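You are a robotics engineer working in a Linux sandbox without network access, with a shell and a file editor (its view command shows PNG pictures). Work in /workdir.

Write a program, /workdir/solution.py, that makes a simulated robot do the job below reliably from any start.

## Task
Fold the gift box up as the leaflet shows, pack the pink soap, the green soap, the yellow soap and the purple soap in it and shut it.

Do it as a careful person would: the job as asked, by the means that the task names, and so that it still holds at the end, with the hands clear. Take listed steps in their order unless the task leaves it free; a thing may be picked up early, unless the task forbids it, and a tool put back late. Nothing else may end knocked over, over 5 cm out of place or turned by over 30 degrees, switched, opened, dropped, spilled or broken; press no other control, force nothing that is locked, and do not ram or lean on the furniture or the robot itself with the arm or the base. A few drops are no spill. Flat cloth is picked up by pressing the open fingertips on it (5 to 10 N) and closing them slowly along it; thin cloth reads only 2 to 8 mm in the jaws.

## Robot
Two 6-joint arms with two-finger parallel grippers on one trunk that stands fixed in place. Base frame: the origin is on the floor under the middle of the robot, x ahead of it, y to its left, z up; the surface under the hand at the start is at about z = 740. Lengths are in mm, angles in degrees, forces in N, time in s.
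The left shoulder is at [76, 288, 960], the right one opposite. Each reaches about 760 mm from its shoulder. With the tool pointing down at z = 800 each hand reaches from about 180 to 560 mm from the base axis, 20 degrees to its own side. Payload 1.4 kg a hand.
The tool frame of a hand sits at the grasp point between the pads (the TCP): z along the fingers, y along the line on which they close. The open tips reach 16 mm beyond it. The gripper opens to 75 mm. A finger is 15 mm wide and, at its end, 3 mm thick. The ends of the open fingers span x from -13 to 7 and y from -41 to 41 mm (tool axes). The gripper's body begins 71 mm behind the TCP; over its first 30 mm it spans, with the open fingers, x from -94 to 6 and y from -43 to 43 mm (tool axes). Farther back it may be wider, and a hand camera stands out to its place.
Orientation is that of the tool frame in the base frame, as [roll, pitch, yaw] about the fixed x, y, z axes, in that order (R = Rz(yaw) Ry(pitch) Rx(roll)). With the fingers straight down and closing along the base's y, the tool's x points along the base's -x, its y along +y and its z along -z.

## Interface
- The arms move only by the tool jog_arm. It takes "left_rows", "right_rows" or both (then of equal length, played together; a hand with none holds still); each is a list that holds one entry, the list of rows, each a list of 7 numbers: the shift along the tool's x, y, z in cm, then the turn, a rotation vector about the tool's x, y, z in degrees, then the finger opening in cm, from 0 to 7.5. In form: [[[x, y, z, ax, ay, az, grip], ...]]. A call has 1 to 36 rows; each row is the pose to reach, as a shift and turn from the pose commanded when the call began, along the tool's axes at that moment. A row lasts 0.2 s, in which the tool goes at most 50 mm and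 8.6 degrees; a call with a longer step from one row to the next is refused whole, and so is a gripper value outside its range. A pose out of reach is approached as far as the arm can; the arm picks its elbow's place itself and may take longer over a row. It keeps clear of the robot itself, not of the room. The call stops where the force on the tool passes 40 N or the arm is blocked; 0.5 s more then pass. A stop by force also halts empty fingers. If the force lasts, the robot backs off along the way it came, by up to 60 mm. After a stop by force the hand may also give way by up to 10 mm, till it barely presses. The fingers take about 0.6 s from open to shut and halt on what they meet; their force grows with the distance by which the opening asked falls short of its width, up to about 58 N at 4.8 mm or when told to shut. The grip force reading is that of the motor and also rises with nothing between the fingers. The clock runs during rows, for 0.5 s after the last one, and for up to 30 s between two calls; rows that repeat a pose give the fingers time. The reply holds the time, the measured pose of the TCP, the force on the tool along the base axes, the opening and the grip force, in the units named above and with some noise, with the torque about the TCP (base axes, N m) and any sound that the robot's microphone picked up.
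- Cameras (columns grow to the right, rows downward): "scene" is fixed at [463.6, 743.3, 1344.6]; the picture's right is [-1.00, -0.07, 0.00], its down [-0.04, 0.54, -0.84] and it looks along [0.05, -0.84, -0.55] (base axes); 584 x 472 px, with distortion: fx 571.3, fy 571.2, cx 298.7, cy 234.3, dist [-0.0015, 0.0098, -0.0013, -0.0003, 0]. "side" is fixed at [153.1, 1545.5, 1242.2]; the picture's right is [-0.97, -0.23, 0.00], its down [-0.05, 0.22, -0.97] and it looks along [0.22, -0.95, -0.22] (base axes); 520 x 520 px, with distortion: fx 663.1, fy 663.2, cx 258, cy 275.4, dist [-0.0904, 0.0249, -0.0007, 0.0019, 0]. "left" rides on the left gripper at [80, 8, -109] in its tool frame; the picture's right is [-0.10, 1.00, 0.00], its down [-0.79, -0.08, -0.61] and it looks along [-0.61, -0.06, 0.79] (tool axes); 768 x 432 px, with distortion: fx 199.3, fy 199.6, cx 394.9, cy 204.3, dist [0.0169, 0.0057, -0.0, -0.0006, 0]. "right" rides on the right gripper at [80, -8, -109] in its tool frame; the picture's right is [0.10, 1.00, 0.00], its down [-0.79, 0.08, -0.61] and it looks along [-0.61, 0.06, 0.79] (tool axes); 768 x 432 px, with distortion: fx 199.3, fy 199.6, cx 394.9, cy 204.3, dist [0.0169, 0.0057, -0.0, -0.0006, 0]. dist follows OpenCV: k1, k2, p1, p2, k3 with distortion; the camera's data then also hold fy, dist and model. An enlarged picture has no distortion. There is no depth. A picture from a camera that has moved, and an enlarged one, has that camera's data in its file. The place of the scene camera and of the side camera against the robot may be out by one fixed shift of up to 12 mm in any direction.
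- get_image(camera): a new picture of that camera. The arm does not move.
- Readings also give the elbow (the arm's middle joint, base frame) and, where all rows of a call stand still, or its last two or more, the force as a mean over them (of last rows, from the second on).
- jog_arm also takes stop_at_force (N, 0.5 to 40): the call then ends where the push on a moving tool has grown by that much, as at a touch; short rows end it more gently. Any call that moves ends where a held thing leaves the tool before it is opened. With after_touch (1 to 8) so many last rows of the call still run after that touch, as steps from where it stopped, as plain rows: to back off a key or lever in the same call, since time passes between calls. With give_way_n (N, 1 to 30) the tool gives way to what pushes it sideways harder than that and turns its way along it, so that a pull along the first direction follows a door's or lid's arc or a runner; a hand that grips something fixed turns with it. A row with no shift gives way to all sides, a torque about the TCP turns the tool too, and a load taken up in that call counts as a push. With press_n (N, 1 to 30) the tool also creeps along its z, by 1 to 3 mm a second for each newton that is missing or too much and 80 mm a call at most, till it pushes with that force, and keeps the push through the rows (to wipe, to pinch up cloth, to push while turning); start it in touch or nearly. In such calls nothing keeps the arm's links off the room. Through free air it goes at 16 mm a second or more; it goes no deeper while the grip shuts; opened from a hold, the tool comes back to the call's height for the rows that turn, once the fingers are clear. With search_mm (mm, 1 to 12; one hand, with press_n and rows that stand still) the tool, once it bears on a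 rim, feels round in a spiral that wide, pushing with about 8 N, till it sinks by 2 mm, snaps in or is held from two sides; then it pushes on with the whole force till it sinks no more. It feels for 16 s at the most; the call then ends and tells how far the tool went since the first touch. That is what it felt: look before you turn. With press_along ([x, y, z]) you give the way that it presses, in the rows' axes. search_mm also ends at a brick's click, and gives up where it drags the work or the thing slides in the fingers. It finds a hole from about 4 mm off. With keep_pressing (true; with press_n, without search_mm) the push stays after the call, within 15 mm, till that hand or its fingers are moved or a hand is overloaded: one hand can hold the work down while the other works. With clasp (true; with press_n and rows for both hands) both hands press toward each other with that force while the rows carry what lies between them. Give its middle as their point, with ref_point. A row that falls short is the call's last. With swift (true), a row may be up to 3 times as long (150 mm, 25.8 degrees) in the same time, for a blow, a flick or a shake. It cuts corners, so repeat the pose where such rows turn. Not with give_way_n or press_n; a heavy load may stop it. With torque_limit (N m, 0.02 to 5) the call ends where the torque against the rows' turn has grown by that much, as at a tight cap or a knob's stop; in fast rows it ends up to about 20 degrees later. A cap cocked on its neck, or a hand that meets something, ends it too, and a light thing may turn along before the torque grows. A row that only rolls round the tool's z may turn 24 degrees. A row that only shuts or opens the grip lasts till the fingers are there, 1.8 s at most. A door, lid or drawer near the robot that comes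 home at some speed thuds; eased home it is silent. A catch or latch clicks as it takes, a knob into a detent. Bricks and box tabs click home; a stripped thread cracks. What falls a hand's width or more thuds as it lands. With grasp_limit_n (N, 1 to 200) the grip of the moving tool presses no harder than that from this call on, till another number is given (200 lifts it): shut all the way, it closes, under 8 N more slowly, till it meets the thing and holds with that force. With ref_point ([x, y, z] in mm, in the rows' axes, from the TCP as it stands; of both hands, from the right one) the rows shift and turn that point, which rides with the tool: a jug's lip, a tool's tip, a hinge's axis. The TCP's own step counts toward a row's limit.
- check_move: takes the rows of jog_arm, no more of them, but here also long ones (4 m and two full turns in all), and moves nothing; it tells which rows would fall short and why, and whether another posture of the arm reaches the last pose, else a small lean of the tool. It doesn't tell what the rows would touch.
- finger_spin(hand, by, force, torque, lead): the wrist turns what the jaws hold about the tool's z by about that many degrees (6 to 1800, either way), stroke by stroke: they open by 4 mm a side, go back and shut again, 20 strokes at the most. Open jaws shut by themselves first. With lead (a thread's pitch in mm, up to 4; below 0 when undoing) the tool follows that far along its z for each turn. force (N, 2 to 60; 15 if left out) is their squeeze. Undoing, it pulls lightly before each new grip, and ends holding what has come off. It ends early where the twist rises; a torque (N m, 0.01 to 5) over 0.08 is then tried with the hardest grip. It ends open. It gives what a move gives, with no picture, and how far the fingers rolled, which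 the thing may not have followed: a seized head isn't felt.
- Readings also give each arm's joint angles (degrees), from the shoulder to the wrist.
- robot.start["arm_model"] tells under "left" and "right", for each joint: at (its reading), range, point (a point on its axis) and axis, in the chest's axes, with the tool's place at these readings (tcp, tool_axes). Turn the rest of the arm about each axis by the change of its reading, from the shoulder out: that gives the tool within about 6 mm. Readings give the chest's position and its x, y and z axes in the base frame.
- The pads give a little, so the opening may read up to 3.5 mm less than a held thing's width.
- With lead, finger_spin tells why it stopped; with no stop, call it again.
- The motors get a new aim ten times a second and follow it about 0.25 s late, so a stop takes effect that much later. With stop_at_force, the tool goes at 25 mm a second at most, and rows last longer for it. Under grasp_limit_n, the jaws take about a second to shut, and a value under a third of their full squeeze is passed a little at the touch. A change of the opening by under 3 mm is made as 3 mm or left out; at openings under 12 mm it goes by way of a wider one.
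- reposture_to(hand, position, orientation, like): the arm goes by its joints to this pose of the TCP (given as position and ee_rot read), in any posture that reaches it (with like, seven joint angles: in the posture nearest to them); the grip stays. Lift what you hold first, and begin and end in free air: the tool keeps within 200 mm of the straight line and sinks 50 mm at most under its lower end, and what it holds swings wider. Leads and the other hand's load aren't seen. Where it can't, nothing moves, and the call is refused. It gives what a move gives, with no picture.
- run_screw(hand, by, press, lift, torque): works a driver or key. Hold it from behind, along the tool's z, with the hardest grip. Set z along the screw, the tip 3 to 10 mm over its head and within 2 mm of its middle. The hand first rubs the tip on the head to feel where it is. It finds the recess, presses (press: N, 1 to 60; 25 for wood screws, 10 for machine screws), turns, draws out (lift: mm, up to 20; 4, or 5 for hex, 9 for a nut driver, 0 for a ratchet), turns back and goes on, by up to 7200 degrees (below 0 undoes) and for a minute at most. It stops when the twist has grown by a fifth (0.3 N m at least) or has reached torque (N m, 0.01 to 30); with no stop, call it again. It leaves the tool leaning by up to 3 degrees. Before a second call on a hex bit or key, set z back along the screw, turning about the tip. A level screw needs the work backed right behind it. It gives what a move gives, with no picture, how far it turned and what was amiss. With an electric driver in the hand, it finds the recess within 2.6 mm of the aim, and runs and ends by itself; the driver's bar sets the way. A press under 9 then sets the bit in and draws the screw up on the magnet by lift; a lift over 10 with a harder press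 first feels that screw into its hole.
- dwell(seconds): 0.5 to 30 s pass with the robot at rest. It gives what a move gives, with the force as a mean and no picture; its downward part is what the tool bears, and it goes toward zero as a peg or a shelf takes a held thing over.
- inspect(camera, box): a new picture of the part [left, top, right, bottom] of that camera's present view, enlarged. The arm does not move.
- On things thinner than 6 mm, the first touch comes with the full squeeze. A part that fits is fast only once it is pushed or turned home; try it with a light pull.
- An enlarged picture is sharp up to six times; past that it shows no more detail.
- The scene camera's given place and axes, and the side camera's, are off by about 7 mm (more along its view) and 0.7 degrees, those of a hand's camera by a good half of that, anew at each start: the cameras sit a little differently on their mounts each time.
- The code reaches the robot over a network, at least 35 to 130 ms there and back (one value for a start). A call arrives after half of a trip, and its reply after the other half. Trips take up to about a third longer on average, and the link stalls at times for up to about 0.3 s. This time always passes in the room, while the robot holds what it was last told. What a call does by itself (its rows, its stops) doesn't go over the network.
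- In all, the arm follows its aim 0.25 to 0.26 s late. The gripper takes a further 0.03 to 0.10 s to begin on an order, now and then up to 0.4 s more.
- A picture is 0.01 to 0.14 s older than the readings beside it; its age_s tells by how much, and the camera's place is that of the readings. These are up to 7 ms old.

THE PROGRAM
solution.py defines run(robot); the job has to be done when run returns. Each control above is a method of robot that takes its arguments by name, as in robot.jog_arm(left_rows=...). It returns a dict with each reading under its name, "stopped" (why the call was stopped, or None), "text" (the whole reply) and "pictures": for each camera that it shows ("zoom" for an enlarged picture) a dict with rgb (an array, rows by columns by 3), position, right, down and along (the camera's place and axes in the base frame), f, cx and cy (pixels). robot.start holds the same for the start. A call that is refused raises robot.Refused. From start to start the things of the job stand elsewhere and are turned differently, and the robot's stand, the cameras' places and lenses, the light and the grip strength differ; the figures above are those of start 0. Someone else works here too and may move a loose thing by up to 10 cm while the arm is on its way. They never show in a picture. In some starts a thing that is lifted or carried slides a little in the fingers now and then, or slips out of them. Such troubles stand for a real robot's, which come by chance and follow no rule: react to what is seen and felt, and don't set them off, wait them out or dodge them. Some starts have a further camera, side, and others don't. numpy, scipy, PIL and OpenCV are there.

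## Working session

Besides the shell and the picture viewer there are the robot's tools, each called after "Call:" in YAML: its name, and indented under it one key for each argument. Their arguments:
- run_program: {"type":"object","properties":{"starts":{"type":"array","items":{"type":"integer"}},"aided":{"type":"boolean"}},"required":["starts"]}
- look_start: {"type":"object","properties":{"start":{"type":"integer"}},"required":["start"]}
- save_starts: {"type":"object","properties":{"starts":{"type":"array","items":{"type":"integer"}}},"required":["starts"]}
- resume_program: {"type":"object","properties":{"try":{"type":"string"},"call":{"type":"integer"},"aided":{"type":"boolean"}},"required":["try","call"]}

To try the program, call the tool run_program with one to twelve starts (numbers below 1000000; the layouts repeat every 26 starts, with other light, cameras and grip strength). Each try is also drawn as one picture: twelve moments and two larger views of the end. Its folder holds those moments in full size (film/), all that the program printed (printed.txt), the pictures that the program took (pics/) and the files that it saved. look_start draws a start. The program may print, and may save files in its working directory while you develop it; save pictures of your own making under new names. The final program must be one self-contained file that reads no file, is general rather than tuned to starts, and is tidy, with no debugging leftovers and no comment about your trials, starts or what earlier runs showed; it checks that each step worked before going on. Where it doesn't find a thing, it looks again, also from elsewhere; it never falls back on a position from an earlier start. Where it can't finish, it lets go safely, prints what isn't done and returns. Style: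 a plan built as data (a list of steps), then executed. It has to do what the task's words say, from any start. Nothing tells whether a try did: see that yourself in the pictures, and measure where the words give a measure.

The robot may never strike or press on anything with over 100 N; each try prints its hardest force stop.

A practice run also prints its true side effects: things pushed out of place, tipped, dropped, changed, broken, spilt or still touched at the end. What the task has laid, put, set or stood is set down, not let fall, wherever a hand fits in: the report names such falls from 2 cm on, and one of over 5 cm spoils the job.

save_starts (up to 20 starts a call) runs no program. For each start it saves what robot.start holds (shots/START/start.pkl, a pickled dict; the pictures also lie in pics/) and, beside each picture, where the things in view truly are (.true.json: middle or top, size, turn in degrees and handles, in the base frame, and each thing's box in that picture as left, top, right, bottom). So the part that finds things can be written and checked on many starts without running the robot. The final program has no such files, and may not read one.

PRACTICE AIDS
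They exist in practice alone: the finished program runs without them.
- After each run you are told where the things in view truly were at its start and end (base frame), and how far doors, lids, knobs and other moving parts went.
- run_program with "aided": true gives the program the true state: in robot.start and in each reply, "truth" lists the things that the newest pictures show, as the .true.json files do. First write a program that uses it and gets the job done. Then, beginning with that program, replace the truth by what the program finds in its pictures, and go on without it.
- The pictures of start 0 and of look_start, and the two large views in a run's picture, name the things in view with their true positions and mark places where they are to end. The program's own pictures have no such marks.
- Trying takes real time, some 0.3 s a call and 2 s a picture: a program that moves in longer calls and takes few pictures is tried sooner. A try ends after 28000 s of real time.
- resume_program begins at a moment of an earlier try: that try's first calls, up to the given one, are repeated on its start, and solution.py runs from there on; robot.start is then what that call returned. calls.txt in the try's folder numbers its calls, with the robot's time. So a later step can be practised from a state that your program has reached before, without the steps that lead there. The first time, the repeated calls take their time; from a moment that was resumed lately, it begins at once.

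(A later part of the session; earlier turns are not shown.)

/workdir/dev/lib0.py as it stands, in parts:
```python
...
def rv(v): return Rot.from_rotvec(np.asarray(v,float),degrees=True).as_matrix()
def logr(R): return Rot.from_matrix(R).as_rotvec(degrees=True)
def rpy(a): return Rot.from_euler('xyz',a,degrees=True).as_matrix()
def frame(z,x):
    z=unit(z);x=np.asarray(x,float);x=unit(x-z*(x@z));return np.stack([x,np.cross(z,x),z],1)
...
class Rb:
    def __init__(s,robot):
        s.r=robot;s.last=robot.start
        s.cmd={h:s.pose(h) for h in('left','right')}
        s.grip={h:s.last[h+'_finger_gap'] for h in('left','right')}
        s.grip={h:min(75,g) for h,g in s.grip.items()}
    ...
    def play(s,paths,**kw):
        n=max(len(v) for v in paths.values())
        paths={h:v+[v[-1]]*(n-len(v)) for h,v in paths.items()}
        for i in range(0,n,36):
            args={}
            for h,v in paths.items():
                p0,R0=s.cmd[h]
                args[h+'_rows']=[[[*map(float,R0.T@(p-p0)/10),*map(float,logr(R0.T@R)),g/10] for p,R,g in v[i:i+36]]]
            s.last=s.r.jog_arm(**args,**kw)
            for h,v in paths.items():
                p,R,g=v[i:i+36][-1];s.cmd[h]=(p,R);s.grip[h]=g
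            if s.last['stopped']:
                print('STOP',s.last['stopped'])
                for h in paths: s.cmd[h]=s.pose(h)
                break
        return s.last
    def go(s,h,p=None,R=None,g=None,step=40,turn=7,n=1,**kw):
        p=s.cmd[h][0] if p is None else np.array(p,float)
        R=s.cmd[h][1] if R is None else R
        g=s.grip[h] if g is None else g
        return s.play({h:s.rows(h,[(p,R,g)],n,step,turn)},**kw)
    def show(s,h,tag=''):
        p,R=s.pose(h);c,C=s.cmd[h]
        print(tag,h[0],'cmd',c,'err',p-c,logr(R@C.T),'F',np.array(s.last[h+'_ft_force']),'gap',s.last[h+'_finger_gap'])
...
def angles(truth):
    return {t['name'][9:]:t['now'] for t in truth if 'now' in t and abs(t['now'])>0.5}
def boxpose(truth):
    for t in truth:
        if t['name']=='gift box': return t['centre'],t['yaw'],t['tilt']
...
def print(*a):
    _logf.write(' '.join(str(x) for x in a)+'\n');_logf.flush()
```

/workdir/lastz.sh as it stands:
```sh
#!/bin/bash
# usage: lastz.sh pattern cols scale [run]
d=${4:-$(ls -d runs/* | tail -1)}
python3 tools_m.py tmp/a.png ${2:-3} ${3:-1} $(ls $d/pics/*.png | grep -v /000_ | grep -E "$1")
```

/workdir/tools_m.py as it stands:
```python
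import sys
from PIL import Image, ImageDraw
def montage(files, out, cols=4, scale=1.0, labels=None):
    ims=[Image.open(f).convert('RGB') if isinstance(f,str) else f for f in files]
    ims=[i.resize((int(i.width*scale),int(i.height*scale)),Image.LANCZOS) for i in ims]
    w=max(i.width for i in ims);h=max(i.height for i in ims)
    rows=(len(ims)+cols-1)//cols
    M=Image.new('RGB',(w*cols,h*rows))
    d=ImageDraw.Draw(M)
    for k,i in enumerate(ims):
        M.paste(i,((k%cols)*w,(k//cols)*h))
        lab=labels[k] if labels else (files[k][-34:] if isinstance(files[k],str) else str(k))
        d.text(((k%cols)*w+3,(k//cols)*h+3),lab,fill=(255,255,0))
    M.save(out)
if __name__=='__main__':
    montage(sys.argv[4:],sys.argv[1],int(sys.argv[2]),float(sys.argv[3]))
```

Call:
run_program:
  starts: [22]
  aided: true

```text
start 22: the program ran to its end; ended at 79 s after 61 calls; force stops 0; side effects: gift box is still touched; picture: runs/010_start22/film.png
truly, at the start (base frame, mm): gift box middle [401.0, 130.0, 741.0], turned -90.0 degrees; soap middle [421.0, -88.0, 754.0], turned 79.0 degrees; gift box inside top [403.0, 130.0, 743.0], turned -90.0 degrees; soap middle [488.0, -101.0, 754.0], turned 119.0 degrees; soap middle [554.0, -113.0, 754.0], turned 159.0 degrees; soap middle [621.0, -126.0, 754.0], turned -161.0 degrees; gift box front wall middle [316.0, 130.0, 741.0], turned to -0.0 degrees (shut 90.0, open 0.0); gift box left front ear middle [314.0, 241.0, 741.0], turned to -0.0 degrees (shut 90.0, open 0.0); gift box left side middle [402.0, 241.0, 741.0], turned to -0.0 degrees (shut 90.0, open 0.0); gift box wall top middle [288.0, 130.0, 741.0], turned to -0.0 degrees (shut 90.0, open 0.0); gift box inner wall middle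 [261.0, 130.0, 741.0], turned to -0.0 degrees (shut 90.0, open 0.0); gift box back wall middle [487.0, 130.0, 741.0], turned to -0.0 degrees (shut 90.0, open 0.0); gift box left back ear middle [487.0, 240.0, 741.0], turned to 0.0 degrees (shut 90.0, open 0.0); gift box right front ear middle [314.0, 20.0, 741.0], turned to -0.0 degrees (shut 90.0, open 0.0); gift box right side middle [401.0, 19.0, 741.0], turned to -0.0 degrees (shut 90.0, open 0.0); soap tray middle [521.0, -107.0, 745.0], turned -101.0 degrees
truly, at the end (base frame, mm): gift box middle [402.0, 128.0, 741.0], turned -91.0 degrees; soap middle [421.0, -88.0, 754.0], turned 79.0 degrees; gift box inside top [404.0, 128.0, 743.0], turned -91.0 degrees; soap middle [488.0, -101.0, 754.0], turned 119.0 degrees; soap middle [554.0, -113.0, 754.0], turned 159.0 degrees; soap middle [621.0, -126.0, 754.0], turned -161.0 degrees; gift box right side middle [401.0, 17.0, 742.0], turned to 1.2 degrees (shut 90.0, open 0.0); gift box back wall middle [488.0, 127.0, 741.0], turned to 0.0 degrees (shut 90.0, open 0.0); gift box left side middle [403.0, 239.0, 741.0], turned to 0.0 degrees (shut 90.0, open 0.0); gift box front wall middle [316.0, 129.0, 741.0], turned to -0.0 degrees (shut 90.0, open 0.0); gift box right back ear middle [486.0, 17.0, 742.0], turned to 0.0 degrees (shut 90.0, open 0.0); gift box right front ear middle [313.0, 18.0, 742.0], turned to 0.0 degrees (shut 90.0, open 0.0); gift box wall top middle [289.0, 129.0, 742.0], turned to -0.0 degrees (shut 90.0, open 0.0); gift box left back ear middle [488.0, 238.0, 742.0], turned to 0.0 degrees (shut 90.0, open 0.0); gift box left front ear middle [316.0, 239.0, 742.0], turned to -0.0 degrees (shut 90.0, open 0.0); gift box inner wall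 middle [262.0, 129.0, 742.0], turned to -0.0 degrees (shut 90.0, open 0.0)
truly, parts that move: gift box front wall turns from 90 (shut) to 0 (open) degrees: -0 at the start, -0 to -0 on the way, -0 at the end; gift box left front ear turns from 90 (shut) to 0 (open) degrees: -0 at the start, -0 to -0 on the way, -0 at the end; gift box left side turns from 90 (shut) to 0 (open) degrees: -0 at the start, -0 to -0 on the way, 0 at the end; gift box wall top turns from 90 (shut) to 0 (open) degrees: -0 at the start, -0 to -0 on the way, -0 at the end; gift box inner wall turns from 90 (shut) to 0 (open) degrees: -0 at the start, -0 to -0 on the way, -0 at the end; gift box back wall turns from 90 (shut) to 0 (open) degrees: -0 at the start, -0 to -0 on the way, 0 at the end; gift box left back ear turns from 90 (shut) to 0 (open) degrees: 0 at the start, 0 to 0 on the way, 0 at the end; gift box right front ear turns from 90 (shut) to 0 (open) degrees: -0 at the start, -0 to -0 on the way, 0 at the end
```

```bash
cd /workdir; d=$(ls -d runs/* | tail -1); echo $d; cat $d/log.txt; ./lastz.sh zoom 3 0.7
```

```text
runs/010_start22
push 0 20 {}([401.0, 130.0, 741.0], -90.0, 0) r cmd [400.   48.5 752. ] err [  2.2 -10.1   9. ] [-1.2  0.1 -0.2] F [-4.1 -5.1  2.5] gap 49.8
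   lift {}([401.0, 130.0, 741.0], -90.0, 0) r cmd [400.   50.5 776. ] err [ 1.4 -2.8 -0.5] [-0.6 -0.5  0.1] F [-8.1 -7.2  0.5] gap 50.0
   off {}([401.0, 130.0, 741.0], -90.0, 0) r cmd [400.    3.5 781. ] err [-0.5 -1.6 -2.3] [-0.9 -0.2 -0.1] F [ 6.6  5.7 -1.4] gap 50.0
push 8 20 {}([401.0, 130.0, 741.0], -90.0, 0) r cmd [400.   46.  755.3] err [ -0.3 -18.2   3.3] [-2.9  0.8 -0.2] F [-3.5 -5.9  2.5] gap 50.2
   lift {}([401.0, 130.0, 741.0], -90.0, 0) r cmd [400.   48.  779.3] err [-2.6 -8.5 -7.2] [-1.9  0.7  0.2] F [ 0.6  0.  -0.2] gap 50.0
   off {}([401.0, 130.0, 741.0], -90.0, 0) r cmd [400.    1.  784.3] err [-1.  -0.4 -4. ] [-0.6  0.4 -0.2] F [ 3.6  2.  -0.8] gap 50.0
push 17 20 {}([401.0, 129.0, 741.0], -90.0, 0) r cmd [400.   42.7 758.6] err [  2.4 -18.6   4.5] [-3.2  0.5 -0.8] F [-2.  -6.7  4.5] gap 50.2
   lift {'right side': 5.4}([401.0, 129.0, 741.0], -90.0, 0) r cmd [400.   44.7 782.6] err [  2.  -19.8 -14.2] [-4.   0.5 -0.6] F [-4.1 -7.7 -1. ] gap 50.2
   off {}([401.0, 129.0, 741.0], -90.0, 0) r cmd [400.   -2.3 787.6] err [-0.4 -0.8 -3.2] [-0.7  0.5 -0.3] F [ 4.   2.7 -1.9] gap 50.0
push 25 20 {}([402.0, 129.0, 741.0], -90.0, 0) r cmd [400.   38.4 761.1] err [  2.4 -18.3   6. ] [-2.9  0.5 -1.1] F [-2.9 -6.8  5.4] gap 50.2
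   lift {'right side': 4.7}([402.0, 129.0, 741.0], -90.0, 0) r cmd [400.   40.4 785.1] err [  2.8 -19.6 -13.3] [-3.9  0.3 -0.9] F [ 0.1 -3.7 -1.2] gap 50.2
   off {'right side': 0.8}([402.0, 129.0, 741.0], -90.0, 0) r cmd [400.   -6.6 790.1] err [-1.4 -1.4 -4.6] [-0.8  0.4 -0.2] F [ 3.7  2.  -0.9] gap 50.0
push 35 20 {'right side': 0.7}([402.0, 129.0, 741.0], -90.0, 0) r cmd [400.   33.8 763.4] err [  3.6 -19.3   7.8] [-2.3  1.  -1.6] F [-3.  -9.4  7.6] gap 50.2
   lift {'right side': 1.4}([402.0, 129.0, 741.0], -90.0, 0) r cmd [400.   35.8 787.4] err [  3.9 -20.9 -14. ] [-2.9  0.6 -1.6] F [ 3.  -5.1 -2. ] gap 50.2
   off {'right side': 1.2}([402.0, 129.0, 741.0], -90.0, 0) r cmd [400.  -11.2 792.4] err [-1.6 -2.3 -4.1] [-0.8  0.8 -0.3] F [ 1.9  0.5 -1.7] gap 50.0
push 45 20 {'right side': 1.1}([402.0, 129.0, 741.0], -90.0, 0) r cmd [400.   28.9 765. ] err [  6.9 -20.6   9.6] [-1.4  1.4 -2. ] F [ -2.8 -11.1   8.5] gap 50.2
   lift {'right side': 1.0}([402.0, 129.0, 741.0], -90.0, 0) r cmd [400.   30.9 789. ] err [  3.3 -21.3 -13.2] [-3.6  1.6 -2. ] F [ 2.7 -5.8 -1.2] gap 50.2
   off {'right side': 0.8}([402.0, 129.0, 741.0], -90.0, 0) r cmd [400.  -16.1 794. ] err [ 1.4 -0.7 -3.9] [-0.5  0.4 -0.2] F [3.  1.4 0. ] gap 50.0
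push 8 30 {'right side': 2.9}([402.0, 129.0, 741.0], -90.0, 0) r cmd [400.   55.  755.3] err [  1.  -27.6   3.6] [-4.6  1.4 -0.1] F [-7.  -9.5  4.6] gap 50.0
   lift {'right side': 14.0}([402.0, 129.0, 741.0], -90.0, 0) r cmd [400.   57.  779.3] err [  1.2 -27.5 -10.1] [-5.3  1.2 -0.1] F [-1.9 -6.5 -2.9] gap 50.4
   off {}([402.0, 129.0, 741.0], -90.0, 0) r cmd [400.    0.  784.3] err [ 0.1 -0.3 -2.5] [-0.6  0.1 -0.2] F [ 6.1  3.9 -0.9] gap 50.0
push 17 30 {}([402.0, 128.0, 741.0], -90.0, 0) r cmd [400.   51.7 758.6] err [  2.3 -27.4   3.6] [-4.6  0.6 -0.7] F [-3.2 -7.4  5.2] gap 50.4
   lift {'right side': 5.2}([402.0, 128.0, 741.0], -90.0, 0) r cmd [400.   53.7 782.6] err [  2.3 -28.6 -14.3] [-5.1  0.5 -0.6] F [ 0.8 -4.4 -3.5] gap 50.4
   off {'right side': 0.8}([402.0, 128.0, 741.0], -90.0, 0) r cmd [400.   -3.3 787.6] err [-0.4 -1.  -3.3] [-0.5  0.3  0. ] F [ 4.1  3.4 -1.3] gap 50.0
push 25 30 {'right side': 0.7}([402.0, 128.0, 741.0], -91.0, 0) r cmd [400.   47.4 761.1] err [  3.  -26.9   5.4] [-4.4  1.1 -1.4] F [ -6.  -10.5   8.1] gap 50.4
   lift {'right side': 3.4}([402.0, 128.0, 741.0], -91.0, 0) r cmd [400.   49.4 785.1] err [  2.9 -28.2 -15.2] [-5.5  0.6 -1.2] F [ 0.2 -4.7 -1.1] gap 50.4
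   off {'right side': 1.0}([402.0, 128.0, 741.0], -91.0, 0) r cmd [400.   -7.6 790.1] err [-0.5 -0.5 -3.6] [-0.6  0.5 -0.2] F [ 0.1  0.6 -0.6] gap 50.0
push 17 12 {'right side': 0.9}([402.0, 128.0, 741.0], -91.0, 0) r cmd [400.   32.7 758.6] err [  1.4 -11.2   5.1] [-1.9 -0.2 -0.4] F [-3.6 -5.3  3.5] gap 50.2
   lift {'right side': 1.2}([402.0, 128.0, 741.0], -91.0, 0) r cmd [400.   34.7 782.6] err [ 1.2 -6.8 -7.7] [-1.2 -0.2  0.1] F [-2.2 -1.6 -0.7] gap 50.0
   off {'right side': 1.2}([402.0, 128.0, 741.0], -91.0, 0) r cmd [400.   -4.3 787.6] err [-0.7 -1.1 -3. ] [-0.4  0.1 -0.1] F [ 4.2  2.6 -1.2] gap 50.0
```

```bash
cd /workdir
cat > dev/e2.py <<'E'
def run(robot):
    b=Rb(robot)
    def st(tag,h='right'):
        T=b.last['truth'];b.show(h,tag+' '+str(angles(T))+str(boxpose(T)))
    def z(): robot.inspect(camera='right',box=[200,60,580,280])
    L=frame([0,-0.35,-1],[-1,0,0])
    b.go('left',[400,150,800],L,0)
    b.go('left',[400,150,715],step=10)
    al,push=12,28
    Rr=frame([0,np.tan(np.radians(al)),-1],[-1,0,0]);zz=Rr@[0,-37.5,16]
    e=boxpose(b.last['truth'])[0][1]-134.5+8
    b.go('right',np.array([400,e-18,790])-zz,Rr,75)
    b.go('right',np.array([400,e-18,735])-zz,step=10)
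    z()
    b.go('right',np.array([400,e+push,736])-zz,step=8);st(f'push {al} {push}')
    for a in (10,20,30,40,50,60,70):
        r=np.radians(a)
        p=np.array([400,e+48,741])+np.array([0,-np.cos(r),np.sin(r)])*(48-push)+np.array([0,np.sin(r),np.cos(r)])*(15+a*0.3)+[0,0,a*0.15]
        b.go('right',p-zz,step=8);st(f'   arc {a}')
        if a in(20,40,70):z()
    p=b.cmd['right'][0]
    b.go('right',p+[0,-30,0],step=10);st('back')
    b.go('right',p+[0,-50,0],step=10);st('back');z()
    b.last=robot.dwell(seconds=10);st('wait')
    for d in (0,10,20,30):
        b.go('right',p+[0,d,0],step=10);st(f'in {d}')
        b.go('right',p+[0,-35,0],step=10);st('back')
    z()
E
cat dev/lib0.py dev/e2.py > solution.py
```

```text
(no output)
```

Call:
run_program:
  starts: [22]
  aided: true

```text
start 22: the program ran to its end; ended at 46 s after 29 calls; force stops 0; side effects: gift box is still touched; picture: runs/011_start22/film.png
truly, at the start (base frame, mm): gift box middle [401.0, 130.0, 741.0], turned -90.0 degrees; soap middle [421.0, -88.0, 754.0], turned 79.0 degrees; gift box inside top [403.0, 130.0, 743.0], turned -90.0 degrees; soap middle [488.0, -101.0, 754.0], turned 119.0 degrees; soap middle [554.0, -113.0, 754.0], turned 159.0 degrees; soap middle [621.0, -126.0, 754.0], turned -161.0 degrees; gift box front wall middle [316.0, 130.0, 741.0], turned to -0.0 degrees (shut 90.0, open 0.0); gift box left front ear middle [314.0, 241.0, 741.0], turned to -0.0 degrees (shut 90.0, open 0.0); gift box left side middle [402.0, 241.0, 741.0], turned to -0.0 degrees (shut 90.0, open 0.0); gift box wall top middle [288.0, 130.0, 741.0], turned to -0.0 degrees (shut 90.0, open 0.0); gift box inner wall middle [261.0, 130.0, 741.0], turned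 to -0.0 degrees (shut 90.0, open 0.0); gift box back wall middle [487.0, 130.0, 741.0], turned to -0.0 degrees (shut 90.0, open 0.0); gift box left back ear middle [487.0, 240.0, 741.0], turned to 0.0 degrees (shut 90.0, open 0.0); gift box right front ear middle [314.0, 20.0, 741.0], turned to -0.0 degrees (shut 90.0, open 0.0); gift box right side middle [401.0, 19.0, 741.0], turned to -0.0 degrees (shut 90.0, open 0.0); soap tray middle [521.0, -107.0, 745.0], turned -101.0 degrees
truly, at the end (base frame, mm): gift box middle [402.0, 129.0, 741.0], turned -90.0 degrees; soap middle [421.0, -88.0, 754.0], turned 79.0 degrees; gift box inside top [403.0, 129.0, 743.0], turned -90.0 degrees; soap middle [488.0, -101.0, 754.0], turned 119.0 degrees; soap middle [554.0, -113.0, 754.0], turned 159.0 degrees; soap middle [621.0, -126.0, 754.0], turned -161.0 degrees; gift box right side middle [401.0, 18.0, 742.0], turned to 0.2 degrees (shut 90.0, open 0.0); gift box back wall middle [487.0, 128.0, 741.0], turned to 0.0 degrees (shut 90.0, open 0.0); gift box left side middle [402.0, 240.0, 741.0], turned to 0.0 degrees (shut 90.0, open 0.0); gift box front wall middle [316.0, 129.0, 741.0], turned to -0.0 degrees (shut 90.0, open 0.0); gift box right front ear middle [313.0, 19.0, 742.0], turned to 0.0 degrees (shut 90.0, open 0.0); gift box right back ear middle [486.0, 18.0, 742.0], turned to 0.0 degrees (shut 90.0, open 0.0); gift box wall top middle [288.0, 130.0, 742.0], turned to -0.0 degrees (shut 90.0, open 0.0); gift box left back ear middle [488.0, 239.0, 741.0], turned to 0.0 degrees (shut 90.0, open 0.0); gift box left front ear middle [315.0, 240.0, 742.0], turned to -0.0 degrees (shut 90.0, open 0.0); gift box inner wall middle [261.0, 130.0, 742.0],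 turned to -0.0 degrees (shut 90.0, open 0.0)
truly, parts that move: gift box front wall turns from 90 (shut) to 0 (open) degrees: -0 at the start, -0 to -0 on the way, -0 at the end; gift box left front ear turns from 90 (shut) to 0 (open) degrees: -0 at the start, -0 to -0 on the way, -0 at the end; gift box left side turns from 90 (shut) to 0 (open) degrees: -0 at the start, -0 to -0 on the way, 0 at the end; gift box wall top turns from 90 (shut) to 0 (open) degrees: -0 at the start, -0 to -0 on the way, -0 at the end; gift box inner wall turns from 90 (shut) to 0 (open) degrees: -0 at the start, -0 to -0 on the way, -0 at the end; gift box back wall turns from 90 (shut) to 0 (open) degrees: -0 at the start, -0 to -0 on the way, 0 at the end; gift box left back ear turns from 90 (shut) to 0 (open) degrees: 0 at the start, 0 to 0 on the way, 0 at the end; gift box right front ear turns from 90 (shut) to 0 (open) degrees: -0 at the start, -0 to -0 on the way, 0 at the end
```

```bash
cd /workdir; d=$(ls -d runs/* | tail -1); echo $d; cat $d/log.txt; ./lastz.sh zoom 3 0.7
```

```text
runs/011_start22
push 12 28 {}([401.0, 130.0, 741.0], -90.0, 0) r cmd [400.   64.9 759.4] err [  0.6 -24.8   1.9] [-4.2  1.1 -0.4] F [-5.7 -9.1  1.3] gap 75.0
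   arc 10 {}([401.0, 130.0, 741.0], -90.0, 0) r cmd [400.   68.3 787.1] err [-4.6 -8.8 -8.6] [-2.2  0.8  0.5] F [ 1.   0.6 -0.4] gap 75.0
   arc 20 {}([401.0, 130.0, 741.0], -90.0, 0) r cmd [400.   73.2 794. ] err [ 2.7 -4.4 -2.6] [-0.7 -0.5 -0.1] F [-1.  -1.4 -0.1] gap 75.0
   arc 30 {}([401.0, 130.0, 741.0], -90.0, 0) r cmd [400.   79.5 799.7] err [ 2.9 -2.5  0.7] [-0.3 -0.8 -0. ] F [-6.4 -5.5  0.5] gap 75.0
   arc 40 {}([401.0, 130.0, 741.0], -90.0, 0) r cmd [400.   86.9 804. ] err [ 3.  -1.8  1.4] [-0.2 -0.8 -0. ] F [ 1.8  1.1 -0.5] gap 75.0
   arc 50 {}([401.0, 130.0, 741.0], -90.0, 0) r cmd [400.   95.  806.6] err [ 3.2 -2.   1.7] [-0.1 -0.7 -0. ] F [-2.8 -2.3 -0.6] gap 75.0
   arc 60 {}([401.0, 130.0, 741.0], -90.0, 0) r cmd [400.  103.4 807.3] err [ 2.2 -1.9  2.5] [-0.1 -0.6 -0. ] F [-7.7 -6.8 -0.3] gap 75.0
   arc 70 {}([401.0, 130.0, 741.0], -90.0, 0) r cmd [400.  111.8 806.1] err [ 2.3 -8.1  3.9] [-0.6  0.  -0.1] F [-4.3 -7.3  0.8] gap 74.8
back {}([401.0, 130.0, 741.0], -90.0, 0) r cmd [400.   81.8 806.1] err [ 0.  -1.  -1.6] [-0.3  0.1 -0.1] F [0.3 0.5 0.9] gap 75.0
back {}([401.0, 130.0, 741.0], -90.0, 0) r cmd [400.   61.8 806.1] err [-2.4 -1.6 -4.3] [-0.6  0.4  0. ] F [-1.9 -1.  -0.1] gap 75.0
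wait {}([401.0, 129.0, 741.0], -90.0, 0) r cmd [400.   61.8 806.1] err [-2.1 -1.9 -3.9] [-0.6  0.4 -0.1] F [ 1.5  1.5 -0.1] gap 75.0
in 0 {}([402.0, 129.0, 741.0], -90.0, 0) r cmd [400.  111.8 806.1] err [ 2.5 -8.1  3.1] [-0.4  0.2 -0.1] F [-5.7 -6.9  0.5] gap 74.8
back {}([402.0, 129.0, 741.0], -90.0, 0) r cmd [400.   76.8 806.1] err [-1.9 -2.7 -5. ] [-0.6  0.5 -0.1] F [4.8 4.2 0.1] gap 75.0
in 10 {}([402.0, 129.0, 741.0], -90.0, 0) r cmd [400.  121.8 806.1] err [  1.5 -18.6   3.1] [-0.6  0.4 -0.2] F [-5.  -6.  -0.2] gap 74.8
back {}([402.0, 129.0, 741.0], -90.0, 0) r cmd [400.   76.8 806.1] err [ -2.1 -13.4  -5. ] [-0.7  0.4 -0.1] F [ 4.3  4.1 -0.7] gap 75.0
in 20 {}([402.0, 129.0, 741.0], -90.0, 0) r cmd [400.  131.8 806.1] err [  0.6 -28.7   2.7] [-0.6  0.6 -0.1] F [-7.1 -8.6  1.5] gap 74.8
back {}([402.0, 129.0, 741.0], -90.0, 0) r cmd [400.   76.8 806.1] err [ -2.3 -22.2  -3.4] [-0.5  0.3  0. ] F [ 3.9  2.4 -0.1] gap 75.0
in 30 {}([402.0, 129.0, 741.0], -90.0, 0) r cmd [400.  141.8 806.1] err [  1.8 -38.7   3.2] [-0.4  0.4  0. ] F [-4.5 -6.3  0.6] gap 74.8
back {}([402.0, 129.0, 741.0], -90.0, 0) r cmd [400.   76.8 806.1] err [ -1.7 -32.5  -3.5] [-0.4  0.3 -0.1] F [ 7.   6.  -1.6] gap 75.0
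```

View /workdir/tmp/a.png

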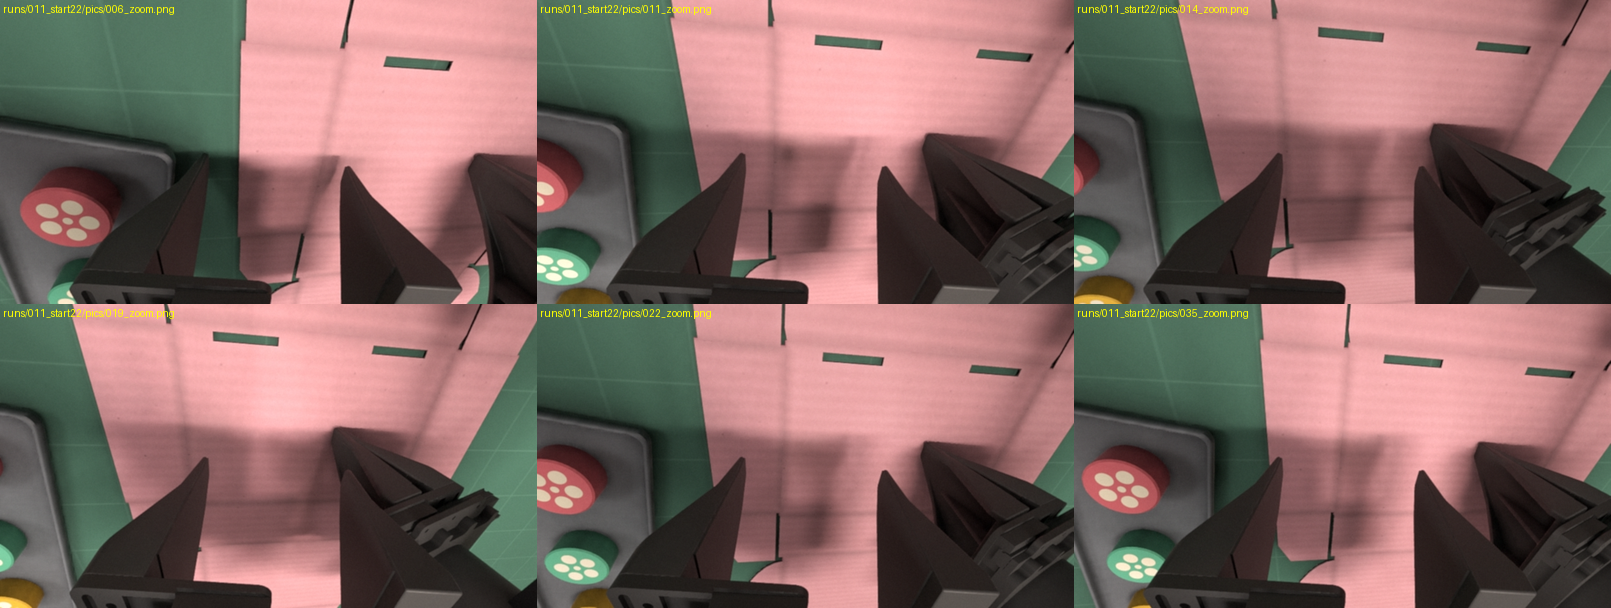

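```bash
cd /workdir; python3 - <<'E'
s=open('dev/lib0.py').read()
s=s.replace("            for h,v in paths.items():\n                p,R,g=v[i:i+36][-1]","""            for ln in s.last['text'].split('\\n'):
                if not ln.startswith(('clock','left_','right_','chest','left joints','right joints')): print('TEXT',ln)
            for h,v in paths.items():
                p,R,g=v[i:i+36][-1]""")
open('dev/lib0.py','w').write(s)
E
cat > dev/e2.py <<'E'
def run(robot):
    b=Rb(robot)
    def st(tag,h='right'):
        T=b.last['truth'];b.show(h,tag+' '+str(angles(T))+str(boxpose(T)))
    def z(): robot.inspect(camera='right',box=[200,60,580,280])
    L=frame([0,-0.6,-1],[-1,0,0])
    b.go('left',[400,160,800],L,0)
    b.go('left',[400,160,715],step=10)
    al,push=22,30
    Rr=frame([0,np.tan(np.radians(al)),-1],[-1,0,0]);zz=Rr@[0,-15,16]
    e=boxpose(b.last['truth'])[0][1]-134.5+6
    b.go('right',np.array([400,e-14,790])-zz,Rr,30)
    b.go('right',np.array([400,e-14,730])-zz,step=10)
    z()
    b.go('right',np.array([400,e+push,730])-zz,step=8);st(f'push {al} {push}')
    for a in (5,10,20,30,40,50,60,70):
        r=np.radians(a)
        p=np.array([400,e+48,741])+np.array([0,-np.cos(r),np.sin(r)])*(48-push)+np.array([0,np.sin(r),np.cos(r)])*(15+a*0.2)
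        b.go('right',p-zz,step=8);st(f'   arc {a}')
        if a in(20,40,70):z()
    p=b.cmd['right'][0]
    b.go('right',p+[0,-50,0],step=20);st('back')
    b.go('right',p+[0,-80,0],step=20);st('back');z()
    b.last=robot.dwell(seconds=10);st('wait')
E
cat dev/lib0.py dev/e2.py > solution.py
```

```text
(no output)
```

Call:
run_program:
  starts: [22]
  aided: true

```text
start 22: the program ran to its end; ended at 31 s after 21 calls; force stops 0; side effects: gift box is still touched; picture: runs/012_start22/film.png
truly, at the start (base frame, mm): gift box middle [401.0, 130.0, 741.0], turned -90.0 degrees; soap middle [421.0, -88.0, 754.0], turned 79.0 degrees; gift box inside top [403.0, 130.0, 743.0], turned -90.0 degrees; soap middle [488.0, -101.0, 754.0], turned 119.0 degrees; soap middle [554.0, -113.0, 754.0], turned 159.0 degrees; soap middle [621.0, -126.0, 754.0], turned -161.0 degrees; gift box front wall middle [316.0, 130.0, 741.0], turned to -0.0 degrees (shut 90.0, open 0.0); gift box left front ear middle [314.0, 241.0, 741.0], turned to -0.0 degrees (shut 90.0, open 0.0); gift box left side middle [402.0, 241.0, 741.0], turned to -0.0 degrees (shut 90.0, open 0.0); gift box wall top middle [288.0, 130.0, 741.0], turned to -0.0 degrees (shut 90.0, open 0.0); gift box inner wall middle [261.0, 130.0, 741.0], turned to -0.0 degrees (shut 90.0, open 0.0); gift box back wall middle [487.0, 130.0, 741.0], turned to -0.0 degrees (shut 90.0, open 0.0); gift box left back ear middle [487.0, 240.0, 741.0], turned to 0.0 degrees (shut 90.0, open 0.0); gift box right front ear middle [314.0, 20.0, 741.0], turned to -0.0 degrees (shut 90.0, open 0.0); gift box right side middle [401.0, 19.0, 741.0], turned to -0.0 degrees (shut 90.0, open 0.0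); soap tray middle [521.0, -107.0, 745.0], turned -101.0 degrees
truly, at the end (base frame, mm): gift box middle [404.0, 125.0, 741.0], turned -90.0 degrees; soap middle [421.0, -88.0, 754.0], turned 79.0 degrees; gift box inside top [405.0, 125.0, 743.0], turned -90.0 degrees; soap middle [488.0, -101.0, 754.0], turned 119.0 degrees; soap middle [554.0, -113.0, 754.0], turned 159.0 degrees; soap middle [621.0, -126.0, 754.0], turned -161.0 degrees; gift box right side middle [403.0, 14.0, 742.0], turned to 0.5 degrees (shut 90.0, open 0.0); gift box left side middle [404.0, 236.0, 742.0], turned to 0.0 degrees (shut 90.0, open 0.0); gift box back wall middle [489.0, 125.0, 742.0], turned to 0.0 degrees (shut 90.0, open 0.0); gift box front wall middle [318.0, 126.0, 742.0], turned to 0.0 degrees (shut 90.0, open 0.0); gift box right front ear middle [316.0, 15.0, 742.0], turned to 0.0 degrees (shut 90.0, open 0.0); gift box right back ear middle [488.0, 14.0, 742.0], turned to 0.0 degrees (shut 90.0, open 0.0); gift box left back ear middle [489.0, 235.0, 742.0], turned to 0.0 degrees (shut 90.0, open 0.0); gift box left front ear middle [317.0, 236.0, 742.0], turned to 0.0 degrees (shut 90.0, open 0.0); gift box wall top middle [291.0, 126.0, 742.0], turned to -0.0 degrees (shut 90.0, open 0.0); gift box inner wall middle [264.0, 126.0, 742.0], turned to -0.0 degrees (shut 90.0, open 0.0)
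truly, parts that move: gift box front wall turns from 90 (shut) to 0 (open) degrees: -0 at the start, -0 to -0 on the way, 0 at the end; gift box left front ear turns from 90 (shut) to 0 (open) degrees: -0 at the start, -0 to -0 on the way, 0 at the end; gift box left side turns from 90 (shut) to 0 (open) degrees: -0 at the start, -0 to -0 on the way, 0 at the end; gift box wall top turns from 90 (shut) to 0 (open) degrees: -0 at the start, -0 to -0 on the way, -0 at the end; gift box inner wall turns from 90 (shut) to 0 (open) degrees: -0 at the start, -0 to -0 on the way, -0 at the end; gift box back wall turns from 90 (shut) to 0 (open) degrees: -0 at the start, -0 to -0 on the way, 0 at the end; gift box left back ear turns from 90 (shut) to 0 (open) degrees: 0 at the start, 0 to 0 on the way, 0 at the end; gift box right front ear turns from 90 (shut) to 0 (open) degrees: -0 at the start, -0 to -0 on the way, 0 at the end
```

```bash
cd /workdir; d=$(ls -d runs/* | tail -1); echo $d; cat $d/log.txt; ./lastz.sh zoom 3 0.6
```

```text
runs/012_start22
push 22 30 {}([404.0, 126.0, 741.0], -90.0, 0) r cmd [400.   36.4 750.5] err [  4.2 -26.   11.5] [-4.1  0.8 -1.2] F [-2.3 -8.5  6.4] gap 30.8
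   arc 5 {'right side': 0.6}([404.0, 126.0, 741.0], -90.0, 0) r cmd [400.   37.9 779. ] err [  4.5 -27.3 -14.4] [-4.8  0.3 -1. ] F [ 2.3 -4.7 -1.4] gap 30.8
   arc 10 {'right side': 3.0}([404.0, 126.0, 741.0], -90.0, 0) r cmd [400.   39.6 781.3] err [  4.  -28.8 -15.4] [-5.4  0.3 -0.9] F [ 1.  -5.5 -1.2] gap 30.8
   arc 20 {'right side': 6.4}([404.0, 126.0, 741.0], -90.0, 0) r cmd [400.   44.  785.5] err [  3.6 -32.  -16.5] [-6.2  0.2 -0.9] F [ 2.5 -5.4 -3.5] gap 30.8
   arc 30 {}([404.0, 126.0, 741.0], -90.0, 0) r cmd [400.   49.3 788.6] err [-3.4 -5.2 -5.9] [-1.9  0.4  0.3] F [-0.5 -0.2 -0.6] gap 30.4
   arc 40 {}([404.0, 126.0, 741.0], -90.0, 0) r cmd [400.   55.4 790.6] err [ 1.4 -3.1 -1.2] [-0.8 -0.4 -0.1] F [-0.7 -1.4  0. ] gap 30.4
   arc 50 {}([404.0, 126.0, 741.0], -90.0, 0) r cmd [400.   62.  791.3] err [ 2.5 -1.9  1.8] [-0.4 -0.7 -0.1] F [-4.  -3.   0.2] gap 30.4
   arc 60 {}([404.0, 126.0, 741.0], -90.0, 0) r cmd [400.   68.8 790.5] err [ 1.3 -2.1  0.6] [-0.4 -0.5 -0. ] F [-2.3 -2.8  0.3] gap 30.4
   arc 70 {}([404.0, 126.0, 741.0], -90.0, 0) r cmd [400.   75.5 788.3] err [ 1.1 -2.   1.4] [-0.2 -0.4 -0. ] F [-1.9 -2.5  0.2] gap 30.4
back {}([404.0, 126.0, 741.0], -90.0, 0) r cmd [400.   25.5 788.3] err [-1.1 -0.5 -3.6] [-0.5  0.4  0. ] F [ 3.5  3.2 -0.6] gap 30.4
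back {}([404.0, 126.0, 741.0], -90.0, 0) r cmd [400.   -4.5 788.3] err [-1.5 -0.  -3.4] [-0.6  0.5  0. ] F [ 5.6  3.7 -2. ] gap 30.4
wait {}([404.0, 125.0, 741.0], -90.0, 0) r cmd [400.   -4.5 788.3] err [-1.7 -0.1 -3.8] [-0.6  0.6  0. ] F [ 1.6  0.2 -0.3] gap 30.4
```

View /workdir/tmp/a.png

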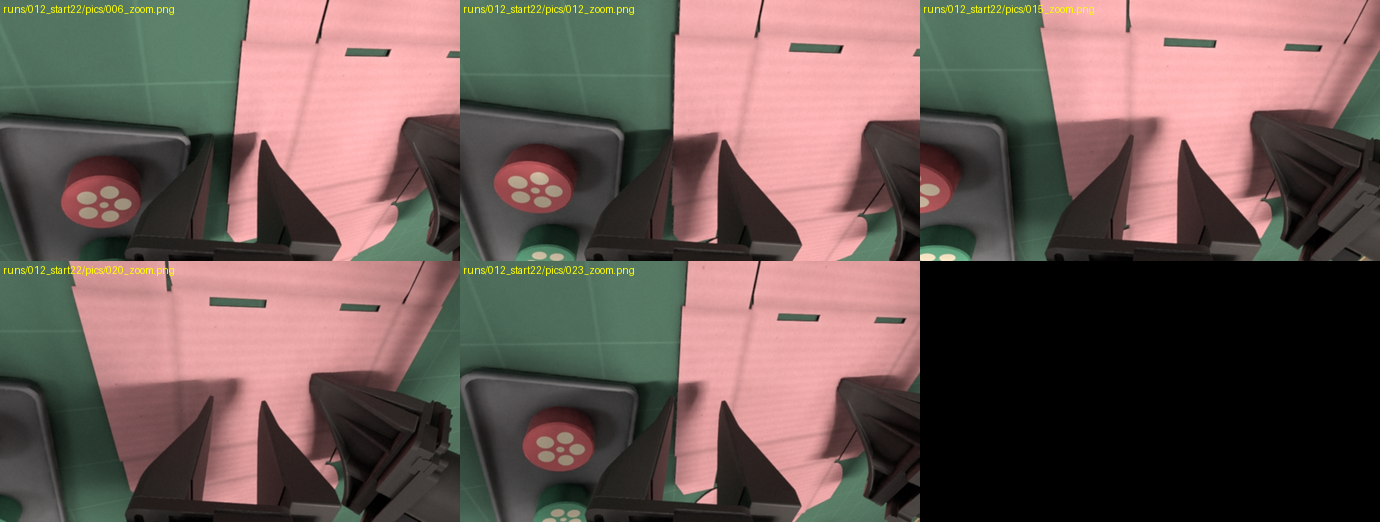

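```bash
cd /workdir; cat > dev/kin.py <<'E'
SIDE={'left':-1,'right':1}
LIMITS=np.array([[-148,173],[-88,118],[2,175],[-88,88],[2,178],[-118,118]],float)
WRIST=np.array([-44.2,0,-166.1])
def chain(h,q):
    """Joint points, joint axes and the tool pose for six joint angles."""
    s=SIDE[h];base=np.array([60.,-300*s,960])
    yaw=np.radians(s*q[0]);er=np.array([np.cos(yaw),np.sin(yaw),0]);ez=np.array([0,0,1.]);en=np.cross(ez,er)
    d=lambda a:np.sin(np.radians(a))*er+np.cos(np.radians(a))*ez
    p2=base+20*er;p3=p2+264*d(q[1]);p4=p3+252.3*d(q[1]+q[2]-13.76)
    ph=q[1]+q[2]+q[3];w=p4+74.2*d(ph);a5=d(ph-90)
    z=rv(-s*(q[4]-90)*a5)@d(ph);x=rv(s*q[5]*z)@(-a5)
    R=np.stack([x,np.cross(z,x),z],1)
    return np.array([base,p2,p3,p4,w,w]),np.array([s*ez,en,en,en,-s*a5,s*z]),w-R@WRIST,R
def ik(h,p,R):
    """Elbow-up joint angles for a TCP pose, or None out of reach."""
    s=SIDE[h];w=p+R@WRIST-np.array([60.,-300*s,960])
    yaw=np.arctan2(w[1],w[0]);er=np.array([np.cos(yaw),np.sin(yaw),0]);ez=np.array([0,0,1.]);en=np.cross(ez,er)
    z=R[:,2];ph=np.arctan2(z@er,z[2])%(2*np.pi)
    beta=np.degrees(np.arcsin(np.clip(z@en,-1,1)))
    r=w@er-20-74.2*np.sin(ph);u=w[2]-74.2*np.cos(ph)
    c=(r*r+u*u-264**2-252.3**2)/(2*264*252.3)
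    if abs(c)>1: return None
    e=np.arccos(c);q2=np.degrees(np.arctan2(r,u)-np.arctan2(252.3*np.sin(e),264+252.3*c));q3=np.degrees(e)+13.76
    x0=np.cos(ph)*er-np.sin(ph)*ez
    g=np.degrees(np.arctan2(np.cross(x0,R[:,0])@z,x0@R[:,0]))
    return np.array([s*np.degrees(yaw),q2,q3,np.degrees(ph)-q2-q3,90-s*beta,s*g])
def margin(h,p,R):
    q=ik(h,p,R)
    if q is None: return -99.
    return min((q-LIMITS[:,0]).min(),(LIMITS[:,1]-q).min(),q[2]-25)
def jac(h,q,at=None):
    P,A,p,R=chain(h,q);at=p if at is None else at
    return np.vstack([np.cross(A,at-P).T/1000,A.T])
E
python3 - <<'E'
s=open('dev/lib0.py').read()
s=s.replace("            if s.last['stopped']:","            s.hist.append(({h:(s.cmd[h][0].copy(),s.cmd[h][1].copy()) for h in s.cmd},{k:v for k,v in s.last.items() if k!='pictures'}));pickle.dump(s.hist,open('hist.pkl','wb'))\n            if s.last['stopped']:")
s=s.replace("s.r=robot;","s.r=robot;s.hist=[];")
open('dev/lib0.py','w').write(s)
E
cat > tmp/t.py <<'E'
exec(open('/workdir/dev/lib0.py').read().split('_logf=')[0]);exec(open('/workdir/dev/kin.py').read())
for i in (0,5,11):
  s=pickle.load(open(f'shots/{i}/start.pkl','rb'))
  for h in SIDE:
    q=np.delete(s[h+'_joint angles'],2);P,A,p,R=chain(h,q)
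    print(p-s[h+'_position'],logr(R@rpy(s[h+'_ee_rot']).T),ik(h,p,R)-q, s['chest position'])
q=np.array([52.7, 57.5, 58.9, 63.5, 138.7, 0.5]);P,A,p,R=chain('right',q);print(p,R[:,2],ik('right',p,R))
q=np.array([49.2, 43.7, 77.9, 54.4, 139.0, 84.1]);P,A,p,R=chain('right',q);print(p,R[:,2],ik('right',p,R))
E
python3 tmp/t.py
cat > dev/e2.py <<'E'
def run(robot):
    b=Rb(robot)
    def st(tag,h='right'):
        T=b.last['truth'];b.show(h,tag+' '+str(angles(T))+str(boxpose(T)))
    def z(): robot.inspect(camera='right',box=[200,60,580,280])
    L=frame([0,-0.5,-1],[-1,0,0])
    b.go('left',[400,160,800],L,0)
    b.go('left',[400,160,720],step=10)
    first=True
    for al,push,up in [(5,20,30),(12,20,32),(20,20,35),(5,30,30),(12,30,35),(20,30,38),(-5,25,30),(12,14,32)]:
        Rr=frame([0,np.tan(np.radians(al)),-1],[-1,0,0]);gap=40 if al>0 else 75
        if al<0: continue
        zz=Rr@[0,-gap/2,16]
        e=boxpose(b.last['truth'])[0][1]-134.5+6
        b.go('right',np.array([400,e-16,790])-zz,Rr,gap)
        b.go('right',np.array([400,e-16,730])-zz,step=15)
        if first:z();first=False
        b.go('right',np.array([400,e+push,730])-zz,step=10);st(f'push {al} {push}')
        b.go('right',np.array([400,e+push+4,740+up])-zz,step=25);st('   lift')
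        if angles(b.last['truth']).get('right side',0)>4:z()
        b.go('right',np.array([400,e-25,775])-zz,step=30);st('   off')
E
cat dev/lib0.py dev/kin.py dev/e2.py > solution.py
```

```text
[-0.   0.1 -0.1] [-0.  0. -0.] [ 0.  0. -0. -0.  0. -0.] [-0.1, -0.2, 959.9]
[-0.1 -0.1 -0.2] [ 0.1  0.  -0. ] [-0.  0.  0. -0.  0. -0.] [-0.1, -0.2, 959.9]
[-0.2 -0.1 -0.1] [ 0.1  0.1 -0. ] [ 0.  0. -0.  0.  0.  0.] [0.1, 0.1, 960.1]
[ 0.1 -0.1 -0.2] [-0.   0.  -0.1] [-0.  0.  0. -0.  0.  0.] [0.1, 0.1, 960.1]
[ 0.1 -0.3  0.4] [-0.1 -0.1 -0. ] [-0.  0.  0. -0.  0. -0.] [-0.0, -0.1, 960.1]
[-0.3  0.  -0.3] [ 0. -0. -0.] [ 0.  0.  0. -0.  0.  0.] [-0.0, -0.1, 960.1]
[428.7 -21.5 862.4] [ 0.6 -0.5 -0.7] [ 52.7  57.5  58.9  63.5 138.7   0.5]
[429.1 -20.1 857.4] [ 0.6 -0.5 -0.7] [ 49.2  43.7  77.9  54.4 139.   84.1]
```

Call:
run_program:
  starts: [22]
  aided: true

```text
start 22: the program ran to its end; ended at 48 s after 38 calls; force stops 0; side effects: gift box is still touched; picture: runs/013_start22/film.png
truly, at the start (base frame, mm): gift box middle [401.0, 130.0, 741.0], turned -90.0 degrees; soap middle [421.0, -88.0, 754.0], turned 79.0 degrees; gift box inside top [403.0, 130.0, 743.0], turned -90.0 degrees; soap middle [488.0, -101.0, 754.0], turned 119.0 degrees; soap middle [554.0, -113.0, 754.0], turned 159.0 degrees; soap middle [621.0, -126.0, 754.0], turned -161.0 degrees; gift box front wall middle [316.0, 130.0, 741.0], turned to -0.0 degrees (shut 90.0, open 0.0); gift box left front ear middle [314.0, 241.0, 741.0], turned to -0.0 degrees (shut 90.0, open 0.0); gift box left side middle [402.0, 241.0, 741.0], turned to -0.0 degrees (shut 90.0, open 0.0); gift box wall top middle [288.0, 130.0, 741.0], turned to -0.0 degrees (shut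 90.0, open 0.0); gift box inner wall middle [261.0, 130.0, 741.0], turned to -0.0 degrees (shut 90.0, open 0.0); gift box back wall middle [487.0, 130.0, 741.0], turned to -0.0 degrees (shut 90.0, open 0.0); gift box left back ear middle [487.0, 240.0, 741.0], turned to 0.0 degrees (shut 90.0, open 0.0); gift box right front ear middle [314.0, 20.0, 741.0], turned to -0.0 degrees (shut 90.0, open 0.0); gift box right side middle [401.0, 19.0, 741.0], turned to -0.0 degrees (shut 90.0, open 0.0); soap tray middle [521.0, -107.0, 745.0], turned -101.0 degrees
truly, at the end (base frame, mm): gift box middle [402.0, 128.0, 741.0], turned -90.0 degrees; soap middle [421.0, -88.0, 754.0], turned 79.0 degrees; gift box inside top [404.0, 128.0, 743.0], turned -90.0 degrees; soap middle [488.0, -101.0, 754.0], turned 119.0 degrees; soap middle [554.0, -113.0, 754.0], turned 159.0 degrees; soap middle [621.0, -126.0, 754.0], turned -161.0 degrees; gift box right side middle [401.0, 17.0, 742.0], turned to 0.5 degrees (shut 90.0, open 0.0); gift box left side middle [403.0, 238.0, 741.0], turned to 0.0 degrees (shut 90.0, open 0.0); gift box back wall middle [488.0, 127.0, 741.0], turned to 0.0 degrees (shut 90.0, open 0.0); gift box front wall middle [316.0, 128.0, 742.0], turned to -0.0 degrees (shut 90.0, open 0.0); gift box right front ear middle [314.0, 18.0, 742.0], turned to 0.0 degrees (shut 90.0, open 0.0); gift box right back ear middle [486.0, 17.0, 742.0], turned to 0.0 degrees (shut 90.0, open 0.0); gift box left back ear middle [488.0, 238.0, 742.0], turned to 0.0 degrees (shut 90.0, open 0.0); gift box wall top middle [289.0, 128.0, 742.0], turned to -0.0 degrees (shut 90.0, open 0.0); gift box left front ear middle [315.0, 239.0, 742.0], turned to -0.0 degrees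 (shut 90.0, open 0.0); gift box inner wall middle [262.0, 129.0, 742.0], turned to -0.0 degrees (shut 90.0, open 0.0)
truly, parts that move: gift box front wall turns from 90 (shut) to 0 (open) degrees: -0 at the start, -0 to -0 on the way, -0 at the end; gift box left front ear turns from 90 (shut) to 0 (open) degrees: -0 at the start, -0 to -0 on the way, -0 at the end; gift box left side turns from 90 (shut) to 0 (open) degrees: -0 at the start, -0 to -0 on the way, 0 at the end; gift box wall top turns from 90 (shut) to 0 (open) degrees: -0 at the start, -0 to -0 on the way, -0 at the end; gift box inner wall turns from 90 (shut) to 0 (open) degrees: -0 at the start, -0 to -0 on the way, -0 at the end; gift box back wall turns from 90 (shut) to 0 (open) degrees: -0 at the start, -0 to -0 on the way, 0 at the end; gift box left back ear turns from 90 (shut) to 0 (open) degrees: 0 at the start, 0 to 0 on the way, 0 at the end; gift box right front ear turns from 90 (shut) to 0 (open) degrees: -0 at the start, -0 to -0 on the way, 0 at the end
```

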